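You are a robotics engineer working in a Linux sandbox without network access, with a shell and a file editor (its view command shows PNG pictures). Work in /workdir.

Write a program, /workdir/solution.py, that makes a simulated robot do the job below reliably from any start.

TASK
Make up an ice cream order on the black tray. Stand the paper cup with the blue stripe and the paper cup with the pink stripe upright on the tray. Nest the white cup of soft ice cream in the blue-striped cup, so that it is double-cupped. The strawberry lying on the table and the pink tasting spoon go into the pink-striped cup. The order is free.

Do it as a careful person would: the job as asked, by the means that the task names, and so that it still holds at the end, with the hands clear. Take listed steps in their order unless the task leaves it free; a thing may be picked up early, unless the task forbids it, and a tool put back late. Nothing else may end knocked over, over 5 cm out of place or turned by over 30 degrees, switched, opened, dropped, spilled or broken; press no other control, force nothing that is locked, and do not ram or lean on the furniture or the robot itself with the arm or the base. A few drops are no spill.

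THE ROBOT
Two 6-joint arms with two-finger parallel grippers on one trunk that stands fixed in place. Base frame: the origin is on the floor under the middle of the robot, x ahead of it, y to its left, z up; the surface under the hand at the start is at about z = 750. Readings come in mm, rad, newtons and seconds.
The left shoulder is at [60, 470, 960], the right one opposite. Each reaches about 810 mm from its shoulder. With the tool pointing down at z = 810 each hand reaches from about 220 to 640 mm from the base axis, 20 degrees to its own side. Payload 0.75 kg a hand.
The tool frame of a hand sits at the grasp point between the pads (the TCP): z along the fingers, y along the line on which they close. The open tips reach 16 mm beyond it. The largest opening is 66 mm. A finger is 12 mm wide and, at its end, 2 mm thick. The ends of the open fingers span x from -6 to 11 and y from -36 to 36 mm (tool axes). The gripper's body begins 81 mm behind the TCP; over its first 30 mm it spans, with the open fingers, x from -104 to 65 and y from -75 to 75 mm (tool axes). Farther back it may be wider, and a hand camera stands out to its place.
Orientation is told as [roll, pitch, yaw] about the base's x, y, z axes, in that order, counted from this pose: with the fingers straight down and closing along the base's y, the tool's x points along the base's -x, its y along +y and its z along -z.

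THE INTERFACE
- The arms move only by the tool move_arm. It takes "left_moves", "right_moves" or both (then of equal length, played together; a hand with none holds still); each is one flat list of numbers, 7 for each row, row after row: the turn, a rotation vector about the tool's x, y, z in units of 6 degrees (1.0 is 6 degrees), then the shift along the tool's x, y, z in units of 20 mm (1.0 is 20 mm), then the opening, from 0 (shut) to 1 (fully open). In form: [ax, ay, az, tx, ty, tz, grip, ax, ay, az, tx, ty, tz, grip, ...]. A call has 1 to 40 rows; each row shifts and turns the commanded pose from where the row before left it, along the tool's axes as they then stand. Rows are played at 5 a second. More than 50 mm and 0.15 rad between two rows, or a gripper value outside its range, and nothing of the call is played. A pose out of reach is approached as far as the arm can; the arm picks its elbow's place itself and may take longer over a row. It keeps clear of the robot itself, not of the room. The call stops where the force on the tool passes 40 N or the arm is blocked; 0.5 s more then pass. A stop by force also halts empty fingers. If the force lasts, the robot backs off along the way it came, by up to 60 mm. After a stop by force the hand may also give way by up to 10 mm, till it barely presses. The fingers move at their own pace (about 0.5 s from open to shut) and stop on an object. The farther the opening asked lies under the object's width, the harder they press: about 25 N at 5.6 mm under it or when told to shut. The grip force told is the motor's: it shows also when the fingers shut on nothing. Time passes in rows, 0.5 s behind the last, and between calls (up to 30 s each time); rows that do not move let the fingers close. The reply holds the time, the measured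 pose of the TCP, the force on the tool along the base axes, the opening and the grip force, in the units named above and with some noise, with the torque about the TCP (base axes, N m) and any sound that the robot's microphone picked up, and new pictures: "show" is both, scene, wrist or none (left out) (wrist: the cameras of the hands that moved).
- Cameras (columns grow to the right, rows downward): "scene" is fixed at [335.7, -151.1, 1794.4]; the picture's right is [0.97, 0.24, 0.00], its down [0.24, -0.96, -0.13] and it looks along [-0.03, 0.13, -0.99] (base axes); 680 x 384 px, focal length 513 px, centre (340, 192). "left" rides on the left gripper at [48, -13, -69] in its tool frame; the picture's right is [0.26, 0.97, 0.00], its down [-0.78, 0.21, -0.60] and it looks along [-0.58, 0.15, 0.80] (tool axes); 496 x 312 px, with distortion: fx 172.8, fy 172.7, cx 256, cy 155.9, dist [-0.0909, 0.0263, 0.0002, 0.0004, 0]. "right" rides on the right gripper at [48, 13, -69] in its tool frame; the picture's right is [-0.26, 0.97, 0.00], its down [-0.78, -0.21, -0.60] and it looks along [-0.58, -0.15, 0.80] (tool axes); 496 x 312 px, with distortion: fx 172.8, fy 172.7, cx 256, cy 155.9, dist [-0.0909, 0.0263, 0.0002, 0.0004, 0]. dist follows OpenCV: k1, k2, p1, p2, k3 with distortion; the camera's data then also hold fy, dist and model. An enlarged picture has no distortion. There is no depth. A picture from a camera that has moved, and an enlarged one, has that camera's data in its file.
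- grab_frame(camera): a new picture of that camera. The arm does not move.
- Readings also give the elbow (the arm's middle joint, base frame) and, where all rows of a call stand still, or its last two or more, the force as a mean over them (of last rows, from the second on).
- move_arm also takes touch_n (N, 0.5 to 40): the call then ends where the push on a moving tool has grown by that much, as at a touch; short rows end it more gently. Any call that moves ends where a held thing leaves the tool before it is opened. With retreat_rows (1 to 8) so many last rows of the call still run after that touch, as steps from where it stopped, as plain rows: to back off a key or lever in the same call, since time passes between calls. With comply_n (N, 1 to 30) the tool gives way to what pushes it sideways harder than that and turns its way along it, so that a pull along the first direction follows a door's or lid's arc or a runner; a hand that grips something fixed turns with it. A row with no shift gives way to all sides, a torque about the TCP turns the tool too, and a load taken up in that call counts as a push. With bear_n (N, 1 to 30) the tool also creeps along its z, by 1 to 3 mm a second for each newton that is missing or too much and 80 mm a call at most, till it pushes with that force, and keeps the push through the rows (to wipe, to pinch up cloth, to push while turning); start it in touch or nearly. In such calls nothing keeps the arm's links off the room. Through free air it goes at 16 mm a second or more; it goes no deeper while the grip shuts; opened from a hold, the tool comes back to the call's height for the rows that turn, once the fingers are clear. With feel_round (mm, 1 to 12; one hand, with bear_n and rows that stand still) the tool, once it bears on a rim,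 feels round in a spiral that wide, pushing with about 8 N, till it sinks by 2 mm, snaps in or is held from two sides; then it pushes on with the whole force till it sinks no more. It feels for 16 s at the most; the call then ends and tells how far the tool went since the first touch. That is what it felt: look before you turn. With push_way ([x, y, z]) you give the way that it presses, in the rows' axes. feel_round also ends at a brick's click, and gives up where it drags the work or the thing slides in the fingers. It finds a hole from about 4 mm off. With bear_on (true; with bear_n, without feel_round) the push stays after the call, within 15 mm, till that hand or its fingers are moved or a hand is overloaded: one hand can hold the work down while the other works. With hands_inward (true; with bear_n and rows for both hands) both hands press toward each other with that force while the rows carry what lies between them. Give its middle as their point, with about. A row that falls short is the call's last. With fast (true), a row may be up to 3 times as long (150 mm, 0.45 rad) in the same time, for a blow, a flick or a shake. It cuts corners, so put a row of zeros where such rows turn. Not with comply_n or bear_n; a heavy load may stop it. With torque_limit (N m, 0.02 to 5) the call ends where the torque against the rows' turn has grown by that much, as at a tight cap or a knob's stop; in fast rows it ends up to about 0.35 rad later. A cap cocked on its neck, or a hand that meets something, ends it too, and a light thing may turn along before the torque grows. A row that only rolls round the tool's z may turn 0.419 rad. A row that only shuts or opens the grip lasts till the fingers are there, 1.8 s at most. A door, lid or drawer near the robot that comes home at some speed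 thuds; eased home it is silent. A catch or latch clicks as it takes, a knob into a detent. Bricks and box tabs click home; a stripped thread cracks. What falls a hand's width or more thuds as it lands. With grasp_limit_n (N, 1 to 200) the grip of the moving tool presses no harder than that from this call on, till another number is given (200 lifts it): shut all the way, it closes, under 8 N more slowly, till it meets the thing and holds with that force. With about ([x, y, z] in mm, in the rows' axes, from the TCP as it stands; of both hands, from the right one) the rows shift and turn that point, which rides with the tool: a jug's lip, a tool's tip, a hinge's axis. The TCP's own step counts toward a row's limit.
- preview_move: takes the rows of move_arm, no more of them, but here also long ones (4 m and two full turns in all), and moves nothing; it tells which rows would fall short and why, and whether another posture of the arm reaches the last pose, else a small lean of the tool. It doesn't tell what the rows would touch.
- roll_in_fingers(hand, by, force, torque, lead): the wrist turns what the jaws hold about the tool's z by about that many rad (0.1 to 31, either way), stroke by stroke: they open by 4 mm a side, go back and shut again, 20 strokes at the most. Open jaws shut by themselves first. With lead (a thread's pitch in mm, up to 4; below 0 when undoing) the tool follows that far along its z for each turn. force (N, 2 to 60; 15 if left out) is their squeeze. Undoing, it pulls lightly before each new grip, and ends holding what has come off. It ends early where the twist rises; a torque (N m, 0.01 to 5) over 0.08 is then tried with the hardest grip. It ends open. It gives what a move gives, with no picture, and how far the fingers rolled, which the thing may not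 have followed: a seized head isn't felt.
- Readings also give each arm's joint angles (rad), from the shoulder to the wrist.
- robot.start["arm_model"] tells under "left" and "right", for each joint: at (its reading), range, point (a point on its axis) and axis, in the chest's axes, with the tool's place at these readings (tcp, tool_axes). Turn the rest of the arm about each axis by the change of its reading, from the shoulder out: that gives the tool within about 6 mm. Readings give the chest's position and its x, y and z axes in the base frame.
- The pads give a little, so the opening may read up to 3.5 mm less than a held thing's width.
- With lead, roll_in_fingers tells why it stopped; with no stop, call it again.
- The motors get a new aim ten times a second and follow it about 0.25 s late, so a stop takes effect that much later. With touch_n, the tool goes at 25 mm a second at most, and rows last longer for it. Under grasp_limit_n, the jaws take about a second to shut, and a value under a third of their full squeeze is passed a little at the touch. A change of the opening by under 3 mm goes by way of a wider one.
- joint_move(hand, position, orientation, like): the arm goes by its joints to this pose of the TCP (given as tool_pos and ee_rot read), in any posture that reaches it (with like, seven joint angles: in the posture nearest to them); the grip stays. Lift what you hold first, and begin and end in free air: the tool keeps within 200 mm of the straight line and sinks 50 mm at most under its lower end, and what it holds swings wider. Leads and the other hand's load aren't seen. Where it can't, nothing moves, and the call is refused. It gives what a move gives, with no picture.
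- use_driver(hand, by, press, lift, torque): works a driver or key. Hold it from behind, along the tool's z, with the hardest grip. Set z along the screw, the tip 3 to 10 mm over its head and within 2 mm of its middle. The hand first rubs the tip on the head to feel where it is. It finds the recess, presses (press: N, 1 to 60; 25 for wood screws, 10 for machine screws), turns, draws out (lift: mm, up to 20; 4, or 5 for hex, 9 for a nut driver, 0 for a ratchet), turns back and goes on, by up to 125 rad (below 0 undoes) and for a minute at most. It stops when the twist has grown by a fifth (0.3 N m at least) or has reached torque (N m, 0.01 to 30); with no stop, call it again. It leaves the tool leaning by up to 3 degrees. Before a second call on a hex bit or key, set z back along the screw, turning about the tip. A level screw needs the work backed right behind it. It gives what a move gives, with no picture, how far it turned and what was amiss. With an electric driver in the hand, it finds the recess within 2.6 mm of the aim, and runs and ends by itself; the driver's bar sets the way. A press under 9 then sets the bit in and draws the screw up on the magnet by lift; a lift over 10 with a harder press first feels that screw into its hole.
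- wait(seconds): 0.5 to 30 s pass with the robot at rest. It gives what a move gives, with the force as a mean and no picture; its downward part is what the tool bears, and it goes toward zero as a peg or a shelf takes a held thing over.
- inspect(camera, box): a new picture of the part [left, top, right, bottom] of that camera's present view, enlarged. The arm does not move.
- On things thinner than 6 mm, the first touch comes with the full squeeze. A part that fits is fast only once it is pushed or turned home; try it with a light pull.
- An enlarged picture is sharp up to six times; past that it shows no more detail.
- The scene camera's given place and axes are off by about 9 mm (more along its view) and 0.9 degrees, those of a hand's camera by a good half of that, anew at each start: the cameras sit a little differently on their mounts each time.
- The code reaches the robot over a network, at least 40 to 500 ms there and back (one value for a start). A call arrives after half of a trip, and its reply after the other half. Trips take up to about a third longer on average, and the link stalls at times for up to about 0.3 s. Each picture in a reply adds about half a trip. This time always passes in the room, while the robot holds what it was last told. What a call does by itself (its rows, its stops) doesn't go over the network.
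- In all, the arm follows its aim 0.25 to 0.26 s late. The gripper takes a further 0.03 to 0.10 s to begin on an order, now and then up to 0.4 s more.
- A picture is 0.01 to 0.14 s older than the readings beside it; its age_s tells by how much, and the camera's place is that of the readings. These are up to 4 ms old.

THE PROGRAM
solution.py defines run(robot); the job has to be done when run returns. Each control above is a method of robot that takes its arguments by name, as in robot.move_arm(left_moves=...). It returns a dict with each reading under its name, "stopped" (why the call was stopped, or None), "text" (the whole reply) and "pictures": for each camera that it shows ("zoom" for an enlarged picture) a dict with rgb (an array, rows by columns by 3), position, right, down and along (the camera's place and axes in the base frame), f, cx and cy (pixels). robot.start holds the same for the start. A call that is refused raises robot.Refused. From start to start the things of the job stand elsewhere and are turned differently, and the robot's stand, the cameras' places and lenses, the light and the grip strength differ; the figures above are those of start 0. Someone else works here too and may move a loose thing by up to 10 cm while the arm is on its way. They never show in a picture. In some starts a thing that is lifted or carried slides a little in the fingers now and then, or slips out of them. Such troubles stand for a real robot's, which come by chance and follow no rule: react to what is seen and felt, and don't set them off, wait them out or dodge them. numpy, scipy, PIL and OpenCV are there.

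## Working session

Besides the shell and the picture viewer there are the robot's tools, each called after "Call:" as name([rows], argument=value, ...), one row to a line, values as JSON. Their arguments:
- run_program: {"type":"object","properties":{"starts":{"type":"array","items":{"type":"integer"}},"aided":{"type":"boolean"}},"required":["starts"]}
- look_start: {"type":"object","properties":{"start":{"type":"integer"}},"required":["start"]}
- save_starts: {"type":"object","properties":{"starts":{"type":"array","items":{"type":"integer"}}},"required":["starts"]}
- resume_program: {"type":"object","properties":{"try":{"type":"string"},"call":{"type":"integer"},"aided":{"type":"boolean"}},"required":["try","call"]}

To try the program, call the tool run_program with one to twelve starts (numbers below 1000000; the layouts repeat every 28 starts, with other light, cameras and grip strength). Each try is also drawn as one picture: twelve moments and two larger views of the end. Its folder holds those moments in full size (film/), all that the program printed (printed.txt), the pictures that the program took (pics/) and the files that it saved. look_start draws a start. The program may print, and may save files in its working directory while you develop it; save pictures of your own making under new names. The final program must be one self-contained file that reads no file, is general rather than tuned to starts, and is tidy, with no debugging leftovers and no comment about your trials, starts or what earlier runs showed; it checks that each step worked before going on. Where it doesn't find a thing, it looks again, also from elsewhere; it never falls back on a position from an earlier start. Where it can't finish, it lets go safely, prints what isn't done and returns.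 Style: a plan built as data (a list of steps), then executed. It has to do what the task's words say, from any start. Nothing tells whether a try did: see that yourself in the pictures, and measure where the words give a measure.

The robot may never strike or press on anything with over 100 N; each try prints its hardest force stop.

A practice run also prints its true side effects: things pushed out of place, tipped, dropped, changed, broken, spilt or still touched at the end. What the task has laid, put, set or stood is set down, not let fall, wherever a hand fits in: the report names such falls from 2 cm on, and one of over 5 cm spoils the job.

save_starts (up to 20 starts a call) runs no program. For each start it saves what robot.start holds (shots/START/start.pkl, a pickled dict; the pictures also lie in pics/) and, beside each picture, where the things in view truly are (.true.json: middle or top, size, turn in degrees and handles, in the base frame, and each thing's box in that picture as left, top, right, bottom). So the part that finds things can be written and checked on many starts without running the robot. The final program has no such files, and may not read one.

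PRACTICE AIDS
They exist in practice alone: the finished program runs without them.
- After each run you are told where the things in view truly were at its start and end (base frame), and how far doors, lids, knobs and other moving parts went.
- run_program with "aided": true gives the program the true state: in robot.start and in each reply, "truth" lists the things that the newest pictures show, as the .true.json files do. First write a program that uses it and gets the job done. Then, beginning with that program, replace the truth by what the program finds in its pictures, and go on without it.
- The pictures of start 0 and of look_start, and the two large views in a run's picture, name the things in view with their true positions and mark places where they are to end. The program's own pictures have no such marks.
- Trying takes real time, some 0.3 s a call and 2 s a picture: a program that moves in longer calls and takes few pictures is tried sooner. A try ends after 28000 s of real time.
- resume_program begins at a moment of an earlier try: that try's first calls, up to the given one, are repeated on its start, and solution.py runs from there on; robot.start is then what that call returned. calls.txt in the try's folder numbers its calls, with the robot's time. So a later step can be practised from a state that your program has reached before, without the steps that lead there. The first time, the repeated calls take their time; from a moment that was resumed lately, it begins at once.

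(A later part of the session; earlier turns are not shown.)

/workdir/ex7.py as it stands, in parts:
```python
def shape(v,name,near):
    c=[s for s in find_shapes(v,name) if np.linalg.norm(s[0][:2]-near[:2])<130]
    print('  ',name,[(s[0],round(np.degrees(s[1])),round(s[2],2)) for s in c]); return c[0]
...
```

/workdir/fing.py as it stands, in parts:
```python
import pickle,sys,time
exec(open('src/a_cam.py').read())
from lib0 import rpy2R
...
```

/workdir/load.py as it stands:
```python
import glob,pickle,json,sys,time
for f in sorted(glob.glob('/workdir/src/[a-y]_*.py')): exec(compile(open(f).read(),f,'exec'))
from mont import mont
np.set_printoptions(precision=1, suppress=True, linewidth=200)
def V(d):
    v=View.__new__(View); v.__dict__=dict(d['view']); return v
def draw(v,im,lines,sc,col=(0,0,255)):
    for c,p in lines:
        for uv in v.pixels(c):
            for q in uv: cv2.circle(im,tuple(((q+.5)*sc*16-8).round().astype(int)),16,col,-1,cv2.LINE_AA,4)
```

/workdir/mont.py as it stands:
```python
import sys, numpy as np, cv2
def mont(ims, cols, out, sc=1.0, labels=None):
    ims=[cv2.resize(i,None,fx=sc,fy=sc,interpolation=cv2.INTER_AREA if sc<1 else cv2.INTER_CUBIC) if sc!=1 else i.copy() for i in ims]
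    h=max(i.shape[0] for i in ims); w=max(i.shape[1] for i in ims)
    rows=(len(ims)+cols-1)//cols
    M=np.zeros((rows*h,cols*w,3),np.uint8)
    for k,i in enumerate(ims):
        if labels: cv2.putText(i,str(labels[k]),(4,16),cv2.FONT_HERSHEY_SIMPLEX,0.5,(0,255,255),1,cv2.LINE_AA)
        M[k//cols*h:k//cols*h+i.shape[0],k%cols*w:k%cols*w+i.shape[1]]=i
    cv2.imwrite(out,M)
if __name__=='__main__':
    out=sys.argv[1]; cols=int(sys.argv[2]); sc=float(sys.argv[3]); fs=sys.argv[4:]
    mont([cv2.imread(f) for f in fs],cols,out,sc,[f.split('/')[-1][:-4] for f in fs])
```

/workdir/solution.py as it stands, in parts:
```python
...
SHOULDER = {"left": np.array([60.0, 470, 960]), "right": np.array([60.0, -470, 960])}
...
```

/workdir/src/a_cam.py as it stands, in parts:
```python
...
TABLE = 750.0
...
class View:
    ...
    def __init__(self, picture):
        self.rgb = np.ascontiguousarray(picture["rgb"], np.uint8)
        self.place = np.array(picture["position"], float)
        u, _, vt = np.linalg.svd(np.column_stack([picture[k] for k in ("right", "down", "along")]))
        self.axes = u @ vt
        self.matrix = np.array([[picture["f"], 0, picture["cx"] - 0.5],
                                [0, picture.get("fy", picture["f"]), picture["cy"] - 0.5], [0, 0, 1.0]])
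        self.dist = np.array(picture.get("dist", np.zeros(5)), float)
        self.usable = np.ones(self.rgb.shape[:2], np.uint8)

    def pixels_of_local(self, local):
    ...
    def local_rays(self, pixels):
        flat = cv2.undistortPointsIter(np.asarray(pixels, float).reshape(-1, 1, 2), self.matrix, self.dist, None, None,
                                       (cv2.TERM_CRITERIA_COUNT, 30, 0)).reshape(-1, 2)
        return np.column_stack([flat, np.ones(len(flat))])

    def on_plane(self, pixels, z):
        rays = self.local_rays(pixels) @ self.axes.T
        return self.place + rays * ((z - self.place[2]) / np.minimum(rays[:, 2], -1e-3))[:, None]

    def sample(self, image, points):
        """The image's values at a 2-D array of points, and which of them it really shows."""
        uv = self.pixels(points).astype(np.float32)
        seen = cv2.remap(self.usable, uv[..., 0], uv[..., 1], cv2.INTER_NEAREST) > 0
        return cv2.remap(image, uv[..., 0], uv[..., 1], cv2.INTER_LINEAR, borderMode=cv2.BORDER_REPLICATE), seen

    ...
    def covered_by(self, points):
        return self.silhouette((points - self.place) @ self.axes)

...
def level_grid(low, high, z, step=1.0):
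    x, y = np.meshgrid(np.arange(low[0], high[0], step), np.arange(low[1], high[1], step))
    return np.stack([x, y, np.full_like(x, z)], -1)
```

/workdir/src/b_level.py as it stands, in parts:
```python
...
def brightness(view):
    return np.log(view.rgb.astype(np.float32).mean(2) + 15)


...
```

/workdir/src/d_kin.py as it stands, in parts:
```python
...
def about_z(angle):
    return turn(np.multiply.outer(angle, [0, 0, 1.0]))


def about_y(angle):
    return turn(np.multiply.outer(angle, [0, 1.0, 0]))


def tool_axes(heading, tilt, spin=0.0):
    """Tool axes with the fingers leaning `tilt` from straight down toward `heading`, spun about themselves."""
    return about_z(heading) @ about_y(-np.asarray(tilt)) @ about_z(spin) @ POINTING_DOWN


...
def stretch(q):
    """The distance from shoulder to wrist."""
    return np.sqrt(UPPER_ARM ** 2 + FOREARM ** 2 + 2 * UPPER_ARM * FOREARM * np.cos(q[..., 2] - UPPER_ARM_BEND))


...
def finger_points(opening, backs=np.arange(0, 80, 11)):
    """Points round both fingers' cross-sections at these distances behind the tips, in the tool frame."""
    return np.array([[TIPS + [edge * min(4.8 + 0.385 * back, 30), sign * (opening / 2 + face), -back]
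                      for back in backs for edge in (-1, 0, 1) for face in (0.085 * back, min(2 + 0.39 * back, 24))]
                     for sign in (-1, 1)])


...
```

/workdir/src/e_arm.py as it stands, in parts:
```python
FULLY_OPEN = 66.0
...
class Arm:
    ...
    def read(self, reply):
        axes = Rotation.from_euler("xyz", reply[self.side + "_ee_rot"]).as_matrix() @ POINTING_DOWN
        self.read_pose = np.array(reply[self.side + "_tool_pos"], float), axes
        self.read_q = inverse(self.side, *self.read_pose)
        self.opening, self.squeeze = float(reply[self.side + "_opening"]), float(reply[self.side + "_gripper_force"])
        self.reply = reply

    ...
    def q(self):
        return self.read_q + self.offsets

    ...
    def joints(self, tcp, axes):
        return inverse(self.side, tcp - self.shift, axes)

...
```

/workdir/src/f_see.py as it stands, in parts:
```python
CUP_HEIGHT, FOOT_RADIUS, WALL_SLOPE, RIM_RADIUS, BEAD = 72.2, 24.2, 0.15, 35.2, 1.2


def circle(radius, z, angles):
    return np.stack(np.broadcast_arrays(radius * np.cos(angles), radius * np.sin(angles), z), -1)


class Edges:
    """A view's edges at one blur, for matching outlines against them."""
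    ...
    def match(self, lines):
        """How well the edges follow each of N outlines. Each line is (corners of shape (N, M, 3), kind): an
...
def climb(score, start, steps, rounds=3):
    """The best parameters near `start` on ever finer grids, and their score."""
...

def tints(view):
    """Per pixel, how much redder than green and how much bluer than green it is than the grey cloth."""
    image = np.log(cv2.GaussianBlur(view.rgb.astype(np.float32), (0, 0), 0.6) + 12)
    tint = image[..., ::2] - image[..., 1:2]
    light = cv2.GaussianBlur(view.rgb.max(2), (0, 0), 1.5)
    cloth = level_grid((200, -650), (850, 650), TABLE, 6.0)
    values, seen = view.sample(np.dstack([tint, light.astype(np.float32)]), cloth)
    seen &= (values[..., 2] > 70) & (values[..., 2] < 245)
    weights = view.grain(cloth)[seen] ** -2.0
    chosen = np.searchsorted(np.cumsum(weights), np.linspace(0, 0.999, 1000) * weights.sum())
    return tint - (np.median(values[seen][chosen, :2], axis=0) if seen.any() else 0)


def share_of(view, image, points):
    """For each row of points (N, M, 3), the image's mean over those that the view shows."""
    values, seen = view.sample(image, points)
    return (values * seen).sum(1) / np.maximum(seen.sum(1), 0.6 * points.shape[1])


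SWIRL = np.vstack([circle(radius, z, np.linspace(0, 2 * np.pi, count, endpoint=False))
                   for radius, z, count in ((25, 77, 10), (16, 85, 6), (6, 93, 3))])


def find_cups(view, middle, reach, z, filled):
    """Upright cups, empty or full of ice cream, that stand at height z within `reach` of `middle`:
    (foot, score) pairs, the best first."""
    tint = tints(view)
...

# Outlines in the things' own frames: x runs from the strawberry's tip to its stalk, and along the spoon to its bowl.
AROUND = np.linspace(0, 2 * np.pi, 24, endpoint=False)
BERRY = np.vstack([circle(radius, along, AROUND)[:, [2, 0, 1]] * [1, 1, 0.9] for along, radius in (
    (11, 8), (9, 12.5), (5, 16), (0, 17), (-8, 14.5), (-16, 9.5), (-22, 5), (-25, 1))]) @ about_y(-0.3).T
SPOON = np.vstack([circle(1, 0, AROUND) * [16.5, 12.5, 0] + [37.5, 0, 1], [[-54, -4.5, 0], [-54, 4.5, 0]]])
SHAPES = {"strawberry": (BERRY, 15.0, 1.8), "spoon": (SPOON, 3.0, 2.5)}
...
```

```bash
cd /workdir; python - <<'E'
s=open('src/f_see.py').read()
a=s.index('def tints(view):')
b=s.index('def share_of')
s=s[:a]+'''def tints(view):
    """Per pixel, how much redder than green and how much bluer than green it is than the grey cloth."""
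    if view.tints is None:
        image = np.log(cv2.GaussianBlur(view.rgb.astype(np.float32), (0, 0), 0.6) + 12)
        tint = image[..., ::2] - image[..., 1:2]
        light = cv2.GaussianBlur(view.rgb.max(2), (0, 0), 1.5)
        cloth = level_grid((200, -650), (850, 650), TABLE, 6.0)
        values, seen = view.sample(np.dstack([tint, light.astype(np.float32)]), cloth)
        seen &= (values[..., 2] > 70) & (values[..., 2] < 245)
        weights = view.grain(cloth)[seen] ** -2.0
        chosen = np.searchsorted(np.cumsum(weights), np.linspace(0, 0.999, 1000) * weights.sum())
        view.tints = tint - (np.median(values[seen][chosen, :2], axis=0) if seen.any() else 0)
    return view.tints


def colour_mask(view, colour):
    red, blue = np.moveaxis(tints(view), -1, 0)
    light = view.rgb.max(2)
    return (view.usable > 0) & {
        "red": (red > 0.6) & (blue < 0.25 * red) & (blue > -0.3 * red),
        "pink": (red > 0.17) & (blue > 0.2 * red) & (blue < 0.9 * red) & (light > 60),
        "blue": (red < -0.15) & (blue > 0.1),
        "green": (red < -0.05) & (blue < -0.25)}[colour]


'''+s[b:]
a=s.index('# Outlines in the things')
s=s[:a]+'''def stripe_colour(view, foot):
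    """The colour of the stripe on a cup, "pink" or "blue"; None if it is neither or out of sight."""
    offset = view.place - foot
    if np.linalg.norm(offset[:2]) < 0.55 * (offset[2] - 48):
        return None
    band = foot + circle(31.5, np.array([[45.0], [48], [51]]), np.arctan2(offset[1], offset[0]) + np.linspace(-0.6, 0.6, 13))
    (red, blue), seen = (np.moveaxis(a, -1, 0) for a in view.sample(tints(view), band.reshape(1, -1, 3)))
    red, blue = red[0], blue[0]
    shares = {"pink": (red > 0.2) & (blue > 0.15 * red), "blue": (red < -0.17) & (blue > 0.1)}
    return next((colour for colour, found in shares.items() if (found & seen[:, 0]).mean() > 0.4), None)


def area_in_cup(view, foot, colour):
    """Square millimetres of a colour that show in a cup's mouth."""
    mouth = foot + circle(29.0, CUP_HEIGHT, AROUND)
    count = (colour_mask(view, colour) & view.covered_by(mouth)).sum()
    return count * (np.linalg.norm(mouth.mean(0) - view.place) / view.matrix[0, 0]) ** 2


def find_shapes(view, mask, model, height, floor_at, tolerance, stalk=None):
    """Fits the outline of a model that lies on the floor to each patch of the mask: (middle, yaw, misfit)
    triples, the best first. A misfit under 1 is a whole, clear sighting. `stalk` are green points of the model."""
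    mask = cv2.morphologyEx(mask.astype(np.uint8), cv2.MORPH_CLOSE, np.ones((3, 3), np.uint8))
    green = cv2.dilate(colour_mask(view, "green").astype(np.float32), np.ones((3, 3), np.uint8))
    found = []
    for contour in cv2.findContours(mask, cv2.RETR_EXTERNAL, cv2.CHAIN_APPROX_SIMPLE)[0]:
        pixels = cv2.convexHull(contour)[:, 0]
        middle = view.on_plane(pixels.mean(0), TABLE + height)[0]
        middle = view.on_plane(pixels.mean(0), floor_at(middle) + height)[0]
        distance = np.linalg.norm(middle - view.place)
        grain = distance / view.matrix[0, 0]
        if not (in_workspace(middle) and 150 < cv2.contourArea(contour) * grain ** 2 < 6000 and view.grain(middle) < 4.5):
            continue
        sight = (middle - view.place) / distance
        ways = circle(1, 0, AROUND)[:, :2] @ np.linalg.svd(sight[None])[2][1:]

        def extent(rays):
            return (distance * (rays @ ways.T) / (rays @ sight)[:, None]).max(0)

        def placed(points, x):
            return points @ about_z(x[2]).T + [x[0], x[1], middle[2]]

        def misfit(x):
            return np.append(extent(placed(model, x) - view.place) + x[3] * grain - seen, x[3])

        def doubt(fit):
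            return fit.fun.std() - (0 if stalk is None else share_of(view, green, placed(stalk, fit.x)[None])[0])

        seen = extent(view.local_rays(pixels) @ view.axes.T)
        fit = min((least_squares(misfit, [*middle[:2], yaw, 0], max_nfev=20) for yaw in AROUND[::4]), key=doubt)
        found.append((np.append(fit.x[:2], middle[2]), fit.x[2], fit.fun.std() / np.hypot(tolerance, 0.4 * grain)))
    return sorted(found, key=lambda shape: shape[2])


def in_workspace(point):
    return 170 < point[0] < 850 and abs(point[1]) < 650


TRAY_SIZE, TRAY_RIM, TRAY_FLOOR = np.array([125.0, 80.0]), TABLE + 15, TABLE + 4
TRAY_ANGLES = np.linspace(0, 2 * np.pi, 65)
TRAY_OUTLINE = circle(1 / np.linalg.norm([np.cos(TRAY_ANGLES), np.sin(TRAY_ANGLES)], 14, axis=0), 0, TRAY_ANGLES) * [*TRAY_SIZE, 0]


def guess_tray(view):
    """Where the picture best shows a dark patch of the tray's size: x, y and the yaw of its long side."""
    grid = level_grid((200, -450), (950, 450), TRAY_RIM, 5.0)
    image, seen = view.sample(cv2.GaussianBlur(brightness(view), (0, 0), 0.8), grid)
    dark = np.clip((np.percentile(image[seen] if seen.any() else image, 65) - image - 0.3) / 0.2, -1, 1) * seen
    around = level_grid((-175, -175), (176, 176), 0, 5.0)
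    yaws, responses = np.radians(np.arange(0, 180, 6)), []
    for yaw in yaws:
        beyond = (np.abs(around @ about_z(yaw))[..., :2] - TRAY_SIZE).max(-1)
        inner, outer = (beyond < 0) & (beyond > -25), (beyond > 0) & (beyond < 25)
        responses.append(cv2.filter2D(dark, -1, (inner / inner.sum() - outer / outer.sum()).astype(np.float32)))
    k, *peak = np.unravel_index(np.argmax(responses), np.shape(responses))
    return np.append(grid[tuple(peak)][:2], yaws[k])


def fit_tray(view, pose):
    """The tray's x, y and yaw near a guess, and how well its rim matches there."""
    for blur, step in ((2.0, 3.0), (1.0, 1.0)):
        edges = Edges(view, blur)
        pose, score = climb(lambda x: edges.match([(TRAY_OUTLINE @ np.swapaxes(about_z(x[:, 2]), 1, 2) + np.insert(
            x[:, None, :2], 2, TRAY_RIM, -1), "dark")]), pose, [step, step, step / 120], 2)
    return pose, score
'''
s=s.replace('''def circle(radius, z, angles):''','''AROUND = np.linspace(0, 2 * np.pi, 24, endpoint=False)


def circle(radius, z, angles):''').replace("35.2, 1.2\n\n\nAROUND","35.2, 1.2\nAROUND")
s=s.replace('''    (red, blue), seen = (np.moveaxis(a, -1, 0) for a in view.sample(tints(view), band.reshape(1, -1, 3)))
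    red, blue = red[0], blue[0]
''','''    tint, seen = view.sample(tints(view), band)
    red, blue = tint[..., 0], tint[..., 1]
''').replace("(found & seen[:, 0])","(found & seen)")
open('src/f_see.py','w').write(s)
s=open('src/a_cam.py').read()
s=s.replace("        self.usable = np.ones(self.rgb.shape[:2], np.uint8)\n","        self.usable, self.tints = np.ones(self.rgb.shape[:2], np.uint8), None\n")
open('src/a_cam.py','w').write(s)
s=open('load.py').read()
s=s.replace("v.__dict__=dict(d['view']); return v","v.__dict__=dict(d['view']); v.tints=None; return v")
open('load.py','w').write(s)
E
cat > src/g_things.py <<'E'
# A way to hold a thing, in the thing's own frame: the tool's axes, its TCP, and the way back out of the grip.
Grip = namedtuple("Grip", "axes tcp back cost")
# A tool pose, with the offsets from it at which the straight ways in and out begin and end.
Pose = namedtuple("Pose", "tcp axes way_in way_out cost")
# An obstacle: a rounded box that stands on the table.
Block = namedtuple("Block", "x y yaw half_x half_y radius top")

HEADINGS = np.radians(np.arange(0, 360, 10))
CLUTTER = TABLE + 12
LIFT = 32.0
NESTING = 26.0


def stacked(items):
    """One tuple of arrays from a list of like tuples."""
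    return type(items[0])(*(np.array(column, float) for column in zip(*items)))


def chosen(batch, index):
    return type(batch)(*(column[index] for column in batch))


def grip_at(tips, axes, back, cost):
    return Grip(axes, tips - axes @ TIPS, np.array(back, float), cost)


def poses_for(grip, places, attitudes, way_in=None, way_out=None, cost=0.0):
    """The tool's poses where a gripped thing has these places and attitudes. A way that isn't given is the
    grip's own."""
    def turned(vector):
        return (attitudes @ vector[..., None])[..., 0]

    tcp = places + turned(grip.tcp)
    ways = (np.broadcast_to(turned(grip.back) if way is None else way, tcp.shape) for way in (way_in, way_out))
    return Pose(tcp, attitudes @ grip.axes, *ways, np.broadcast_to(cost, len(tcp)))


class Thing:
    """Something on the table. `place` is None while it isn't found; `holder` is the thing that it stands
    in or on. `slant` is the range of angles from the vertical, in degrees, from which it is seen well."""
    height, slant = 0.0, (0, 55)

    def __init__(self, name, place=None):
        self.name, self.place, self.yaw, self.holder = name, place, 0.0, None

    def blocks(self):
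        return []

    def marks(self):
        """Points that have to be in a picture for the thing to be seen well."""
        return self.place + self.body @ about_z(self.yaw).T

    def yaws(self):
        return np.array([self.yaw])

    def picks(self):
        """Every way to pick the thing up: the grips, and a pose for each."""
        yaws = self.yaws()
        grips = chosen(self.grips, np.repeat(np.arange(len(self.grips.cost)), len(yaws)))
        attitudes = about_z(np.tile(yaws, len(self.grips.cost)))
        return grips, poses_for(grips, self.place, attitudes, way_out=LIFT * UP, cost=grips.cost)

    def placings(self, grip, target, spot):
        """Every way to set the thing down as it was picked up, at a spot in the target's frame."""
        place = target.place + about_z(target.yaw) @ spot + (self.height + 1.5) * UP
        attitudes = about_z(HEADINGS)
        above = CUP_HEIGHT - NESTING + 12 if isinstance(target, Cup) else LIFT - 4
        return poses_for(grip, place, attitudes, above * UP, attitudes @ grip.back + 6 * UP)

    def let_go_at(self, pose, grip, target):
        """Notes where the thing is once it is let go at a pose."""
        attitude = pose.axes @ grip.axes.T
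        self.place, self.yaw = pose.tcp - attitude @ grip.tcp, np.arctan2(attitude[1, 0], attitude[0, 0])
        self.holder = target

    def width_to_let_go(self, opening, target):
        return self.open_width


class Tray(Thing):
    slant = (0, 72)

    def blocks(self):
        return [Block(*self.place[:2], self.yaw, *TRAY_SIZE, 0, CLUTTER)]

    def marks(self):
        return self.place + TRAY_OUTLINE[::2] @ about_z(self.yaw).T + (TRAY_RIM - TRAY_FLOOR) * UP

    def carries(self, point):
        return self.place is not None and (np.abs((point - self.place) @ about_z(self.yaw))[:2] < TRAY_SIZE - 10).all()

    def sight(self, view, world, middle, reach):
        score = 0
        if self.place is not None:
            pose, score = fit_tray(view, np.append(self.place[:2], self.yaw))
        if score < 0.5:
            pose, score = fit_tray(view, guess_tray(view))
            pose[2] = self.yaw + (pose[2] - self.yaw + np.pi / 2) % np.pi - np.pi / 2
        if score >= 0.5:
            self.place, self.yaw = np.append(pose[:2], TRAY_FLOOR), pose[2]
        return score >= 0.5


def cup_grips(table):
    """Grips from the side, below the rim, for rows of the fingers' tilt, their depth under the rim and a cost."""
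    return stacked([grip_at([3, 0, 71 - depth], tool_axes(0, np.radians(tilt)), [-48, 0, 0], cost)
                    for tilt, depth, cost in table])


class Cup(Thing):
    """An empty paper cup. Its place is the middle of its foot; a spoon in it leans away from its yaw."""
    slant, filled, least_score = (0, 60), False, 0.48
    open_width, shut_width, held_width, force = FULLY_OPEN, 52.0, (46, 64), 6
    grips = cup_grips([(25, 34, 2.5), (35, 33, 1.0), (45, 32, 0.2), (55, 30, 0.0), (63, 24, 1.0)])
    body = np.vstack([circle(FOOT_RADIUS, 0.0, AROUND), circle(RIM_RADIUS, CUP_HEIGHT, AROUND)])

    def __init__(self, name, place=None, colour=None):
        super().__init__(name, place)
        self.colour, self.has_spoon = colour, False

    def blocks(self):
        x, y, z = self.place
        handle = self.place - 36 * about_z(self.yaw)[:, 0]
        return [Block(x, y, 0, 0, 0, RIM_RADIUS, z + CUP_HEIGHT)] + [Block(*handle[:2], 0, 0, 0, 12, z + 104)] * self.has_spoon

    def marks(self):
        return self.place + self.body[len(AROUND):]

    def yaws(self):
        return HEADINGS

    def sightings(self, view, middle, reach, z):
        return [(foot, score) for foot, score in find_cups(view, middle[:2], reach, z, self.filled)
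                if score > self.least_score and in_workspace(foot)]

    def sight(self, view, world, middle, reach):
        others = [cup.place for cup in world.cups() if cup is not self]
        for within in sorted({min(reach, 20), reach}):
            for foot, _ in self.sightings(view, middle, within, world.floor_at(middle)):
                if all(np.linalg.norm((foot - other)[:2]) > 55 for other in others) \
                        and stripe_colour(view, foot) in (None, self.colour):
                    self.stand_at(foot, world)
                    return True
        return False

    def stand_at(self, foot, world):
        self.place, self.holder = np.append(foot[:2], world.floor_at(foot)), world.base_at(foot)


class IceCream(Cup):
    """The white cup of soft ice cream."""
    filled, least_score = True, 0.33
    shut_width, held_width, force = 57.0, (57.5, 65), 12
    grips = cup_grips([(35, 22, 3.0), (45, 22, 0.7), (55, 22, 0.0), (63, 22, 0.7)])

    def blocks(self):
        x, y, z = self.place
        return [Block(x, y, 0, 0, 0, RIM_RADIUS, z + 82), Block(x, y, 0, 0, 0, 22, z + 108)]

    def sight(self, view, world, middle, reach):
        blue, floor = world["blue cup"], world.floor_at(middle)
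        for within in sorted({min(reach, 20), reach}):
            found = self.sightings(view, middle, within, floor)
            if view.grain(np.append(middle[:2], floor)) < 2.5:
                found += self.sightings(view, middle, within, floor + NESTING)
            for foot, _ in sorted(found, key=lambda cup: -cup[1]):
                if foot[2] < floor + NESTING / 2:
                    self.stand_at(foot, world)
                    return True
                in_blue = blue.place is not None and np.linalg.norm((blue.place - foot)[:2]) < 15
                if in_blue or stripe_colour(view, foot - NESTING * UP) == "blue":
                    blue.stand_at(foot, world)
                    self.place, self.holder = blue.place + NESTING * UP, blue
                    return True
        return False


class Loose(Thing):
    """A thing that lies on the table and is to go into the pink cup."""
    stalk = None

    def blocks(self):
        if isinstance(self.holder, Cup):
            return []
        half = np.abs(self.body).max(0)
        return [Block(*self.place[:2], self.yaw, half[0] - half[1], 0, half[1], self.place[2] + half[2])]

    def sight(self, view, world, middle, reach):
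        mask = colour_mask(view, self.colour)
        for cup in world.cups():
            mask &= ~view.covered_by(cup.place + cup.body * [1.08, 1.08, 1])
        for place, yaw, misfit in find_shapes(view, mask, self.body, self.height, world.floor_at, self.tolerance, self.stalk):
            if misfit < 1 and (np.abs(place - middle)[:2] < reach).all():
                self.place, self.yaw, self.holder = place, yaw, world.base_at(place)
                return True
        cup = world["pink cup"]
        if cup.place is not None and area_in_cup(view, cup.place, self.colour) > self.least_area:
            self.place, self.holder = cup.place, cup
            return True
        return False

    def placings(self, grip, target, spot):
        return self.into(grip, target) if isinstance(target, Cup) else super().placings(grip, target, spot)

    def width_to_let_go(self, opening, target):
        return opening + self.slack if isinstance(target, Cup) else self.open_width


class Spoon(Loose):
    """The pink tasting spoon; its x runs toward the bowl."""
    colour, height, tolerance, least_area = "pink", 3.0, 2.5, 70
    open_width, shut_width, held_width, force, slack = 30.0, 0.0, (3.5, 13), 15, 13
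    body = np.vstack([circle(1, 0, AROUND) * [16.5, 12.5, 0] + [37.5, 0, 1], [[-54, -4.5, 0], [-54, 4.5, 0]],
                      [[x, 0, 0] for x in (-30, -10, 10)]])
    grips = stacked([grip_at([-31, 0, 4.8 * np.sin(lean) - 4.5], axes, -40 * axes[:, 2], cost + 0.1 * spin)
                     for lean, cost in zip(np.radians([0, 12, 25, 35]), (0.8, 0.2, 0.0, 0.6)) for spin in (0, np.pi)
                     for axes in [tool_axes(0, lean, spin)]])

    def into(self, grip, cup):
        """Bowl down, just over the cup's floor, with the handle about to lean on the rim."""
        headings, leans = (a.ravel() for a in np.meshgrid(HEADINGS, np.radians([23, 32])))
        attitudes = about_z(headings) @ about_y(np.pi / 2 - leans)
        end = cup.place + circle(63 * np.tan(leans) - 27.5, 9.0, headings)
        return poses_for(grip, end - 54 * attitudes[..., 0], attitudes, 78 * UP, cost=3 * (leans - leans.min()))

    def let_go_at(self, pose, grip, target):
        super().let_go_at(pose, grip, target)
        if isinstance(target, Cup):
            target.yaw, target.has_spoon = self.yaw, True


def berry_grips():
    """Grips about the strawberry's widest part from all sides above it, as long as both tips clear the table."""
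    grips = []
    for tilt in np.radians([0, 12, 20, 26, 31, 36, 45, 55]):
        for heading in AROUND if tilt else [0]:
            along = tool_axes(heading, tilt)[:, 2]
            across = np.cross(along, [1, 0, 0]) / np.linalg.norm(along[1:])
            for twist in np.radians([0, 20, -20, 40, -40, 180, 200, 160, 220, 140]):
                axes = np.column_stack([np.cross(across, along), across, along]) @ about_z(twist)
                if abs(axes[2, 1]) < 0.46:
                    cost = 1.2 * tilt ** 2 + 7 * axes[2, 1] ** 2 + 7 * axes[0, 1] ** 2
                    grips.append(grip_at([-1, 0, 0] + 4.5 * along, axes, -45 * along, cost))
    return stacked(grips)


class Strawberry(Loose):
    """Its x runs from its tip to its stalk, and its place is the middle of its widest part."""
    colour, height, tolerance, least_area = "red", 15.0, 1.8, 150
    open_width, shut_width, held_width, force, slack = 46.0, 0.0, (22, 43), 6, 5
    body = np.vstack([circle(radius, along, AROUND)[:, [2, 0, 1]] * [1, 1, 0.9] for along, radius in (
        (11, 8), (9, 12.5), (5, 16), (0, 17), (-8, 14.5), (-16, 9.5), (-22, 5), (-25, 1))]) @ about_y(-0.3).T
    stalk = circle(4.0, 12.0, AROUND[::3])[:, [2, 0, 1]] @ about_y(-0.3).T
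    grips = berry_grips()

    def into(self, grip, cup):
        """As deep as the fingers fit into the cup, with a spoon's handle between them."""
        headings, tilts, spins = (a.ravel() for a in np.meshgrid(HEADINGS, np.radians([0, 12, 22]), [0, np.pi]))
        axes = tool_axes(headings, tilts, spins)
        outline = (self.body - grip.tcp) @ grip.axes - TIPS
        off_middle = np.clip((outline[:, 0].min() + outline[:, 0].max()) / 2, -4, 4)
        depth = 14 - 1.1 * max(np.ptp(outline[:, 1]) - 34, 0)
        tcp = cup.place + 71 * UP + axes @ ([-off_middle, 0, depth] - TIPS)
        cost = 8 * tilts ** 2 + cup.has_spoon * 5 * np.sin(headings - cup.yaw) ** 4
        return Pose(tcp, axes, -50 * axes[..., 2], -50 * axes[..., 2], cost)


class World(dict):
    """What is known of the things of the job, by name, and of the other cups that stand about."""

    def __init__(self):
        things = [Thing("table", TABLE * UP), Tray("tray"), Cup("pink cup", colour="pink"), Cup("blue cup", colour="blue"),
                  IceCream("white cup"), Spoon("spoon"), Strawberry("strawberry")]
        super().__init__((thing.name, thing) for thing in things)
        self.other_cups = []

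    def found(self):
        return [thing for thing in [*self.values(), *self.other_cups] if thing.place is not None]

    def missing(self):
        return [thing for thing in self.values() if thing.place is None]

    def cups(self):
        return [thing for thing in self.found() if isinstance(thing, Cup)]

    def base_at(self, point):
        return self["tray"] if self["tray"].carries(np.append(point[:2], 0)) else self["table"]

    def floor_at(self, point):
        return self.base_at(point).place[2]

    def blocks(self, but=()):
        return [block for thing in self.found() if thing not in but for block in thing.blocks()]
E
cat > src/h_plan.py <<'E'
JOINTS_LOW = np.array([-2.2, -1.7, 0.55, -2.95, 0.2, -2.95])
JOINTS_HIGH = np.array([2.2, 1.17, 2.8, 2.95, 2.1, 2.95])
FIXTURES = [Block(-100, 0, 0, 280, 620, 0, 835), *(Block(*shoulder[:2], 0, 0, 0, radius, top)
                                                   for shoulder in SHOULDER.values() for radius, top in ((105, 880), (70, 1040)))]
FLAT_THINGS = Block(0, 0, 0, 2000, 2000, 0, CLUTTER)


def clearance(points, blocks):
    """The least distance from each set of points (..., M, 3) to the blocks."""
    least = np.full(points.shape[:-2], np.inf)
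    for block in blocks:
        flat = (points[..., :2] - block[:2]) @ about_z(block.yaw)[:2, :2]
        flat = np.maximum(np.abs(flat) - (block.half_x, block.half_y), 0)
        beside, above = np.hypot(flat[..., 0], flat[..., 1]) - block.radius, points[..., 2] - block.top
        least = np.minimum(least, np.where(np.minimum(beside, above) > 0, np.hypot(beside, above), np.maximum(beside, above)).min(-1))
    return least


def carried(points, tcp, axes):
    """Points of the tool frame at each of the poses."""
    return tcp[..., None, :] + points @ np.swapaxes(axes, -1, -2)


def posture_cost(q):
    """Grows toward the joints' ends and toward full stretch; infinite beyond them."""
    margin = np.minimum(q - JOINTS_LOW, JOINTS_HIGH - q)
    cost = (np.maximum(1 - margin[..., 3:] / 0.3, 0) ** 2).sum(-1) + (np.maximum(stretch(q) - 515, 0) / 30) ** 2
    return np.where((margin > 0).all(-1) & (stretch(q) < 589), cost + 0.1 * np.abs(q[..., 3]), np.inf)


def pose_costs(world, arm, poses, width, near=(), load=np.zeros((0, 3)), enough=80):
    """What speaks against each pose and its ways in and out: the posture, and how close the hand comes to
    things. Fingers and load may come close to the things in `near`; None keeps them off the table as well."""
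    stops = poses.tcp + np.array([0 * poses.tcp, poses.way_in, poses.way_out])
    costs = poses.cost + posture_cost(arm.joints(stops, poses.axes)).max(0)
    fingers = finger_points(width).reshape(-1, 3)
    everything = world.blocks([arm.held]) + FIXTURES + [FLAT_THINGS]
    others = everything if near is None else world.blocks([arm.held, *near]) + FIXTURES
    result = np.full(len(costs), np.inf)
    order = np.argsort(costs)[:np.isfinite(costs).sum()]
    for part in (order[k:k + enough] for k in range(0, len(order), enough)):
        if costs[part[0]] > result.min():
            break
        at, axes = stops[:, part], poses.axes[part]
        room = np.minimum(clearance(carried(HAND_BODY, at, axes), everything), clearance(carried(fingers, at, axes), others)).min(0)
        if len(load):
            room = np.minimum(room, clearance(carried(load, at[:2], axes), others).min(0))
        result[part] = np.where(room > 5, costs[part] + (np.maximum(26 - room, 0) / 10) ** 2, np.inf)
    return result


def from_here(arm, poses, weight):
    """The poses, each dearer by how far the joints have to turn to get there."""
    turning = np.abs(arm.joints(poses.tcp, poses.axes) - arm.q).max(-1)
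    return poses._replace(cost=poses.cost + weight * np.nan_to_num(turning))


# A step of the plan: that arm moves the thing to a spot in the target's frame.
Step = namedtuple("Step", "side thing target spot")


def best_placing(world, arm, step, grip, weight=0.0):
    thing, target = world[step.thing], world[step.target]
    poses = from_here(arm, thing.placings(grip, target, step.spot), weight)
    load = (thing.body - grip.tcp) @ grip.axes
    costs = pose_costs(world.without(thing), arm, poses, thing.open_width, [target, target.holder], load)
    return costs.min(), chosen(poses, costs.argmin())


def best_pick(world, arm, step, weight=0.0):
    """The cheapest way to pick a thing up from which the step can be finished: cost, grip and pose."""
    thing = world[step.thing]
    grips, poses = thing.picks()
    poses = from_here(arm, poses, weight)
    best, count = (np.inf, None, None), len(thing.yaws())
    groups = np.split(np.arange(len(poses.cost)), len(poses.cost) // count if len(thing.grips.cost) < 20 else 1)
    for group in groups:
        costs = pose_costs(world, arm, chosen(poses, group), thing.open_width, [thing, thing.holder])
        if costs.min() < best[0]:
            k = group[costs.argmin()]
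            total = costs.min() + best_placing(world, arm, step, chosen(grips, k))[0]
            best = min(best, (total, chosen(grips, k), chosen(poses, k)), key=lambda option: option[0])
    return best
E
```

```text
(no output)
```

```bash
cd /workdir; wc -l src/*; tail -30 src/h_plan.py; grep -n "^def \|^class " src/f_see.py src/g_things.py
```

```text
   78 src/a_cam.py
   75 src/b_level.py
   46 src/c_mount.py
   74 src/d_kin.py
  180 src/e_arm.py
  211 src/f_see.py
  293 src/g_things.py
   83 src/h_plan.py
 1040 total
    turning = np.abs(arm.joints(poses.tcp, poses.axes) - arm.q).max(-1)
    return poses._replace(cost=poses.cost + weight * np.nan_to_num(turning))


# A step of the plan: that arm moves the thing to a spot in the target's frame.
Step = namedtuple("Step", "side thing target spot")


def best_placing(world, arm, step, grip, weight=0.0):
    thing, target = world[step.thing], world[step.target]
    poses = from_here(arm, thing.placings(grip, target, step.spot), weight)
    load = (thing.body - grip.tcp) @ grip.axes
    costs = pose_costs(world.without(thing), arm, poses, thing.open_width, [target, target.holder], load)
    return costs.min(), chosen(poses, costs.argmin())


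def best_pick(world, arm, step, weight=0.0):
    """The cheapest way to pick a thing up from which the step can be finished: cost, grip and pose."""
    thing = world[step.thing]
    grips, poses = thing.picks()
    poses = from_here(arm, poses, weight)
    best, count = (np.inf, None, None), len(thing.yaws())
    groups = np.split(np.arange(len(poses.cost)), len(poses.cost) // count if len(thing.grips.cost) < 20 else 1)
    for group in groups:
        costs = pose_costs(world, arm, chosen(poses, group), thing.open_width, [thing, thing.holder])
        if costs.min() < best[0]:
            k = group[costs.argmin()]
            total = costs.min() + best_placing(world, arm, step, chosen(grips, k))[0]
            best = min(best, (total, chosen(grips, k), chosen(poses, k)), key=lambda option: option[0])
    return best
src/f_see.py:5:def circle(radius, z, angles):
src/f_see.py:9:class Edges:
src/f_see.py:45:def cup_outline(view, feet, count, filled=False):
src/f_see.py:59:def climb(score, start, steps, rounds=3):
src/f_see.py:68:def tints(view):
src/f_see.py:83:def colour_mask(view, colour):
src/f_see.py:93:def share_of(view, image, points):
src/f_see.py:103:def find_cups(view, middle, reach, z, filled):
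src/f_see.py:127:def stripe_colour(view, foot):
src/f_see.py:139:def area_in_cup(view, foot, colour):
src/f_see.py:146:def find_shapes(view, mask, model, height, floor_at, tolerance, stalk=None):
src/f_see.py:181:def in_workspace(point):
src/f_see.py:190:def guess_tray(view):
src/f_see.py:205:def fit_tray(view, pose):
src/g_things.py:14:def stacked(items):
src/g_things.py:19:def chosen(batch, index):
src/g_things.py:23:def grip_at(tips, axes, back, cost):
src/g_things.py:27:def poses_for(grip, places, attitudes, way_in=None, way_out=None, cost=0.0):
src/g_things.py:38:class Thing:
src/g_things.py:80:class Tray(Thing):
src/g_things.py:104:def cup_grips(table):
src/g_things.py:110:class Cup(Thing):
src/g_things.py:150:class IceCream(Cup):
src/g_things.py:178:class Loose(Thing):
src/g_things.py:209:class Spoon(Loose):
src/g_things.py:232:def berry_grips():
src/g_things.py:247:class Strawberry(Loose):
src/g_things.py:268:class World(dict):
```

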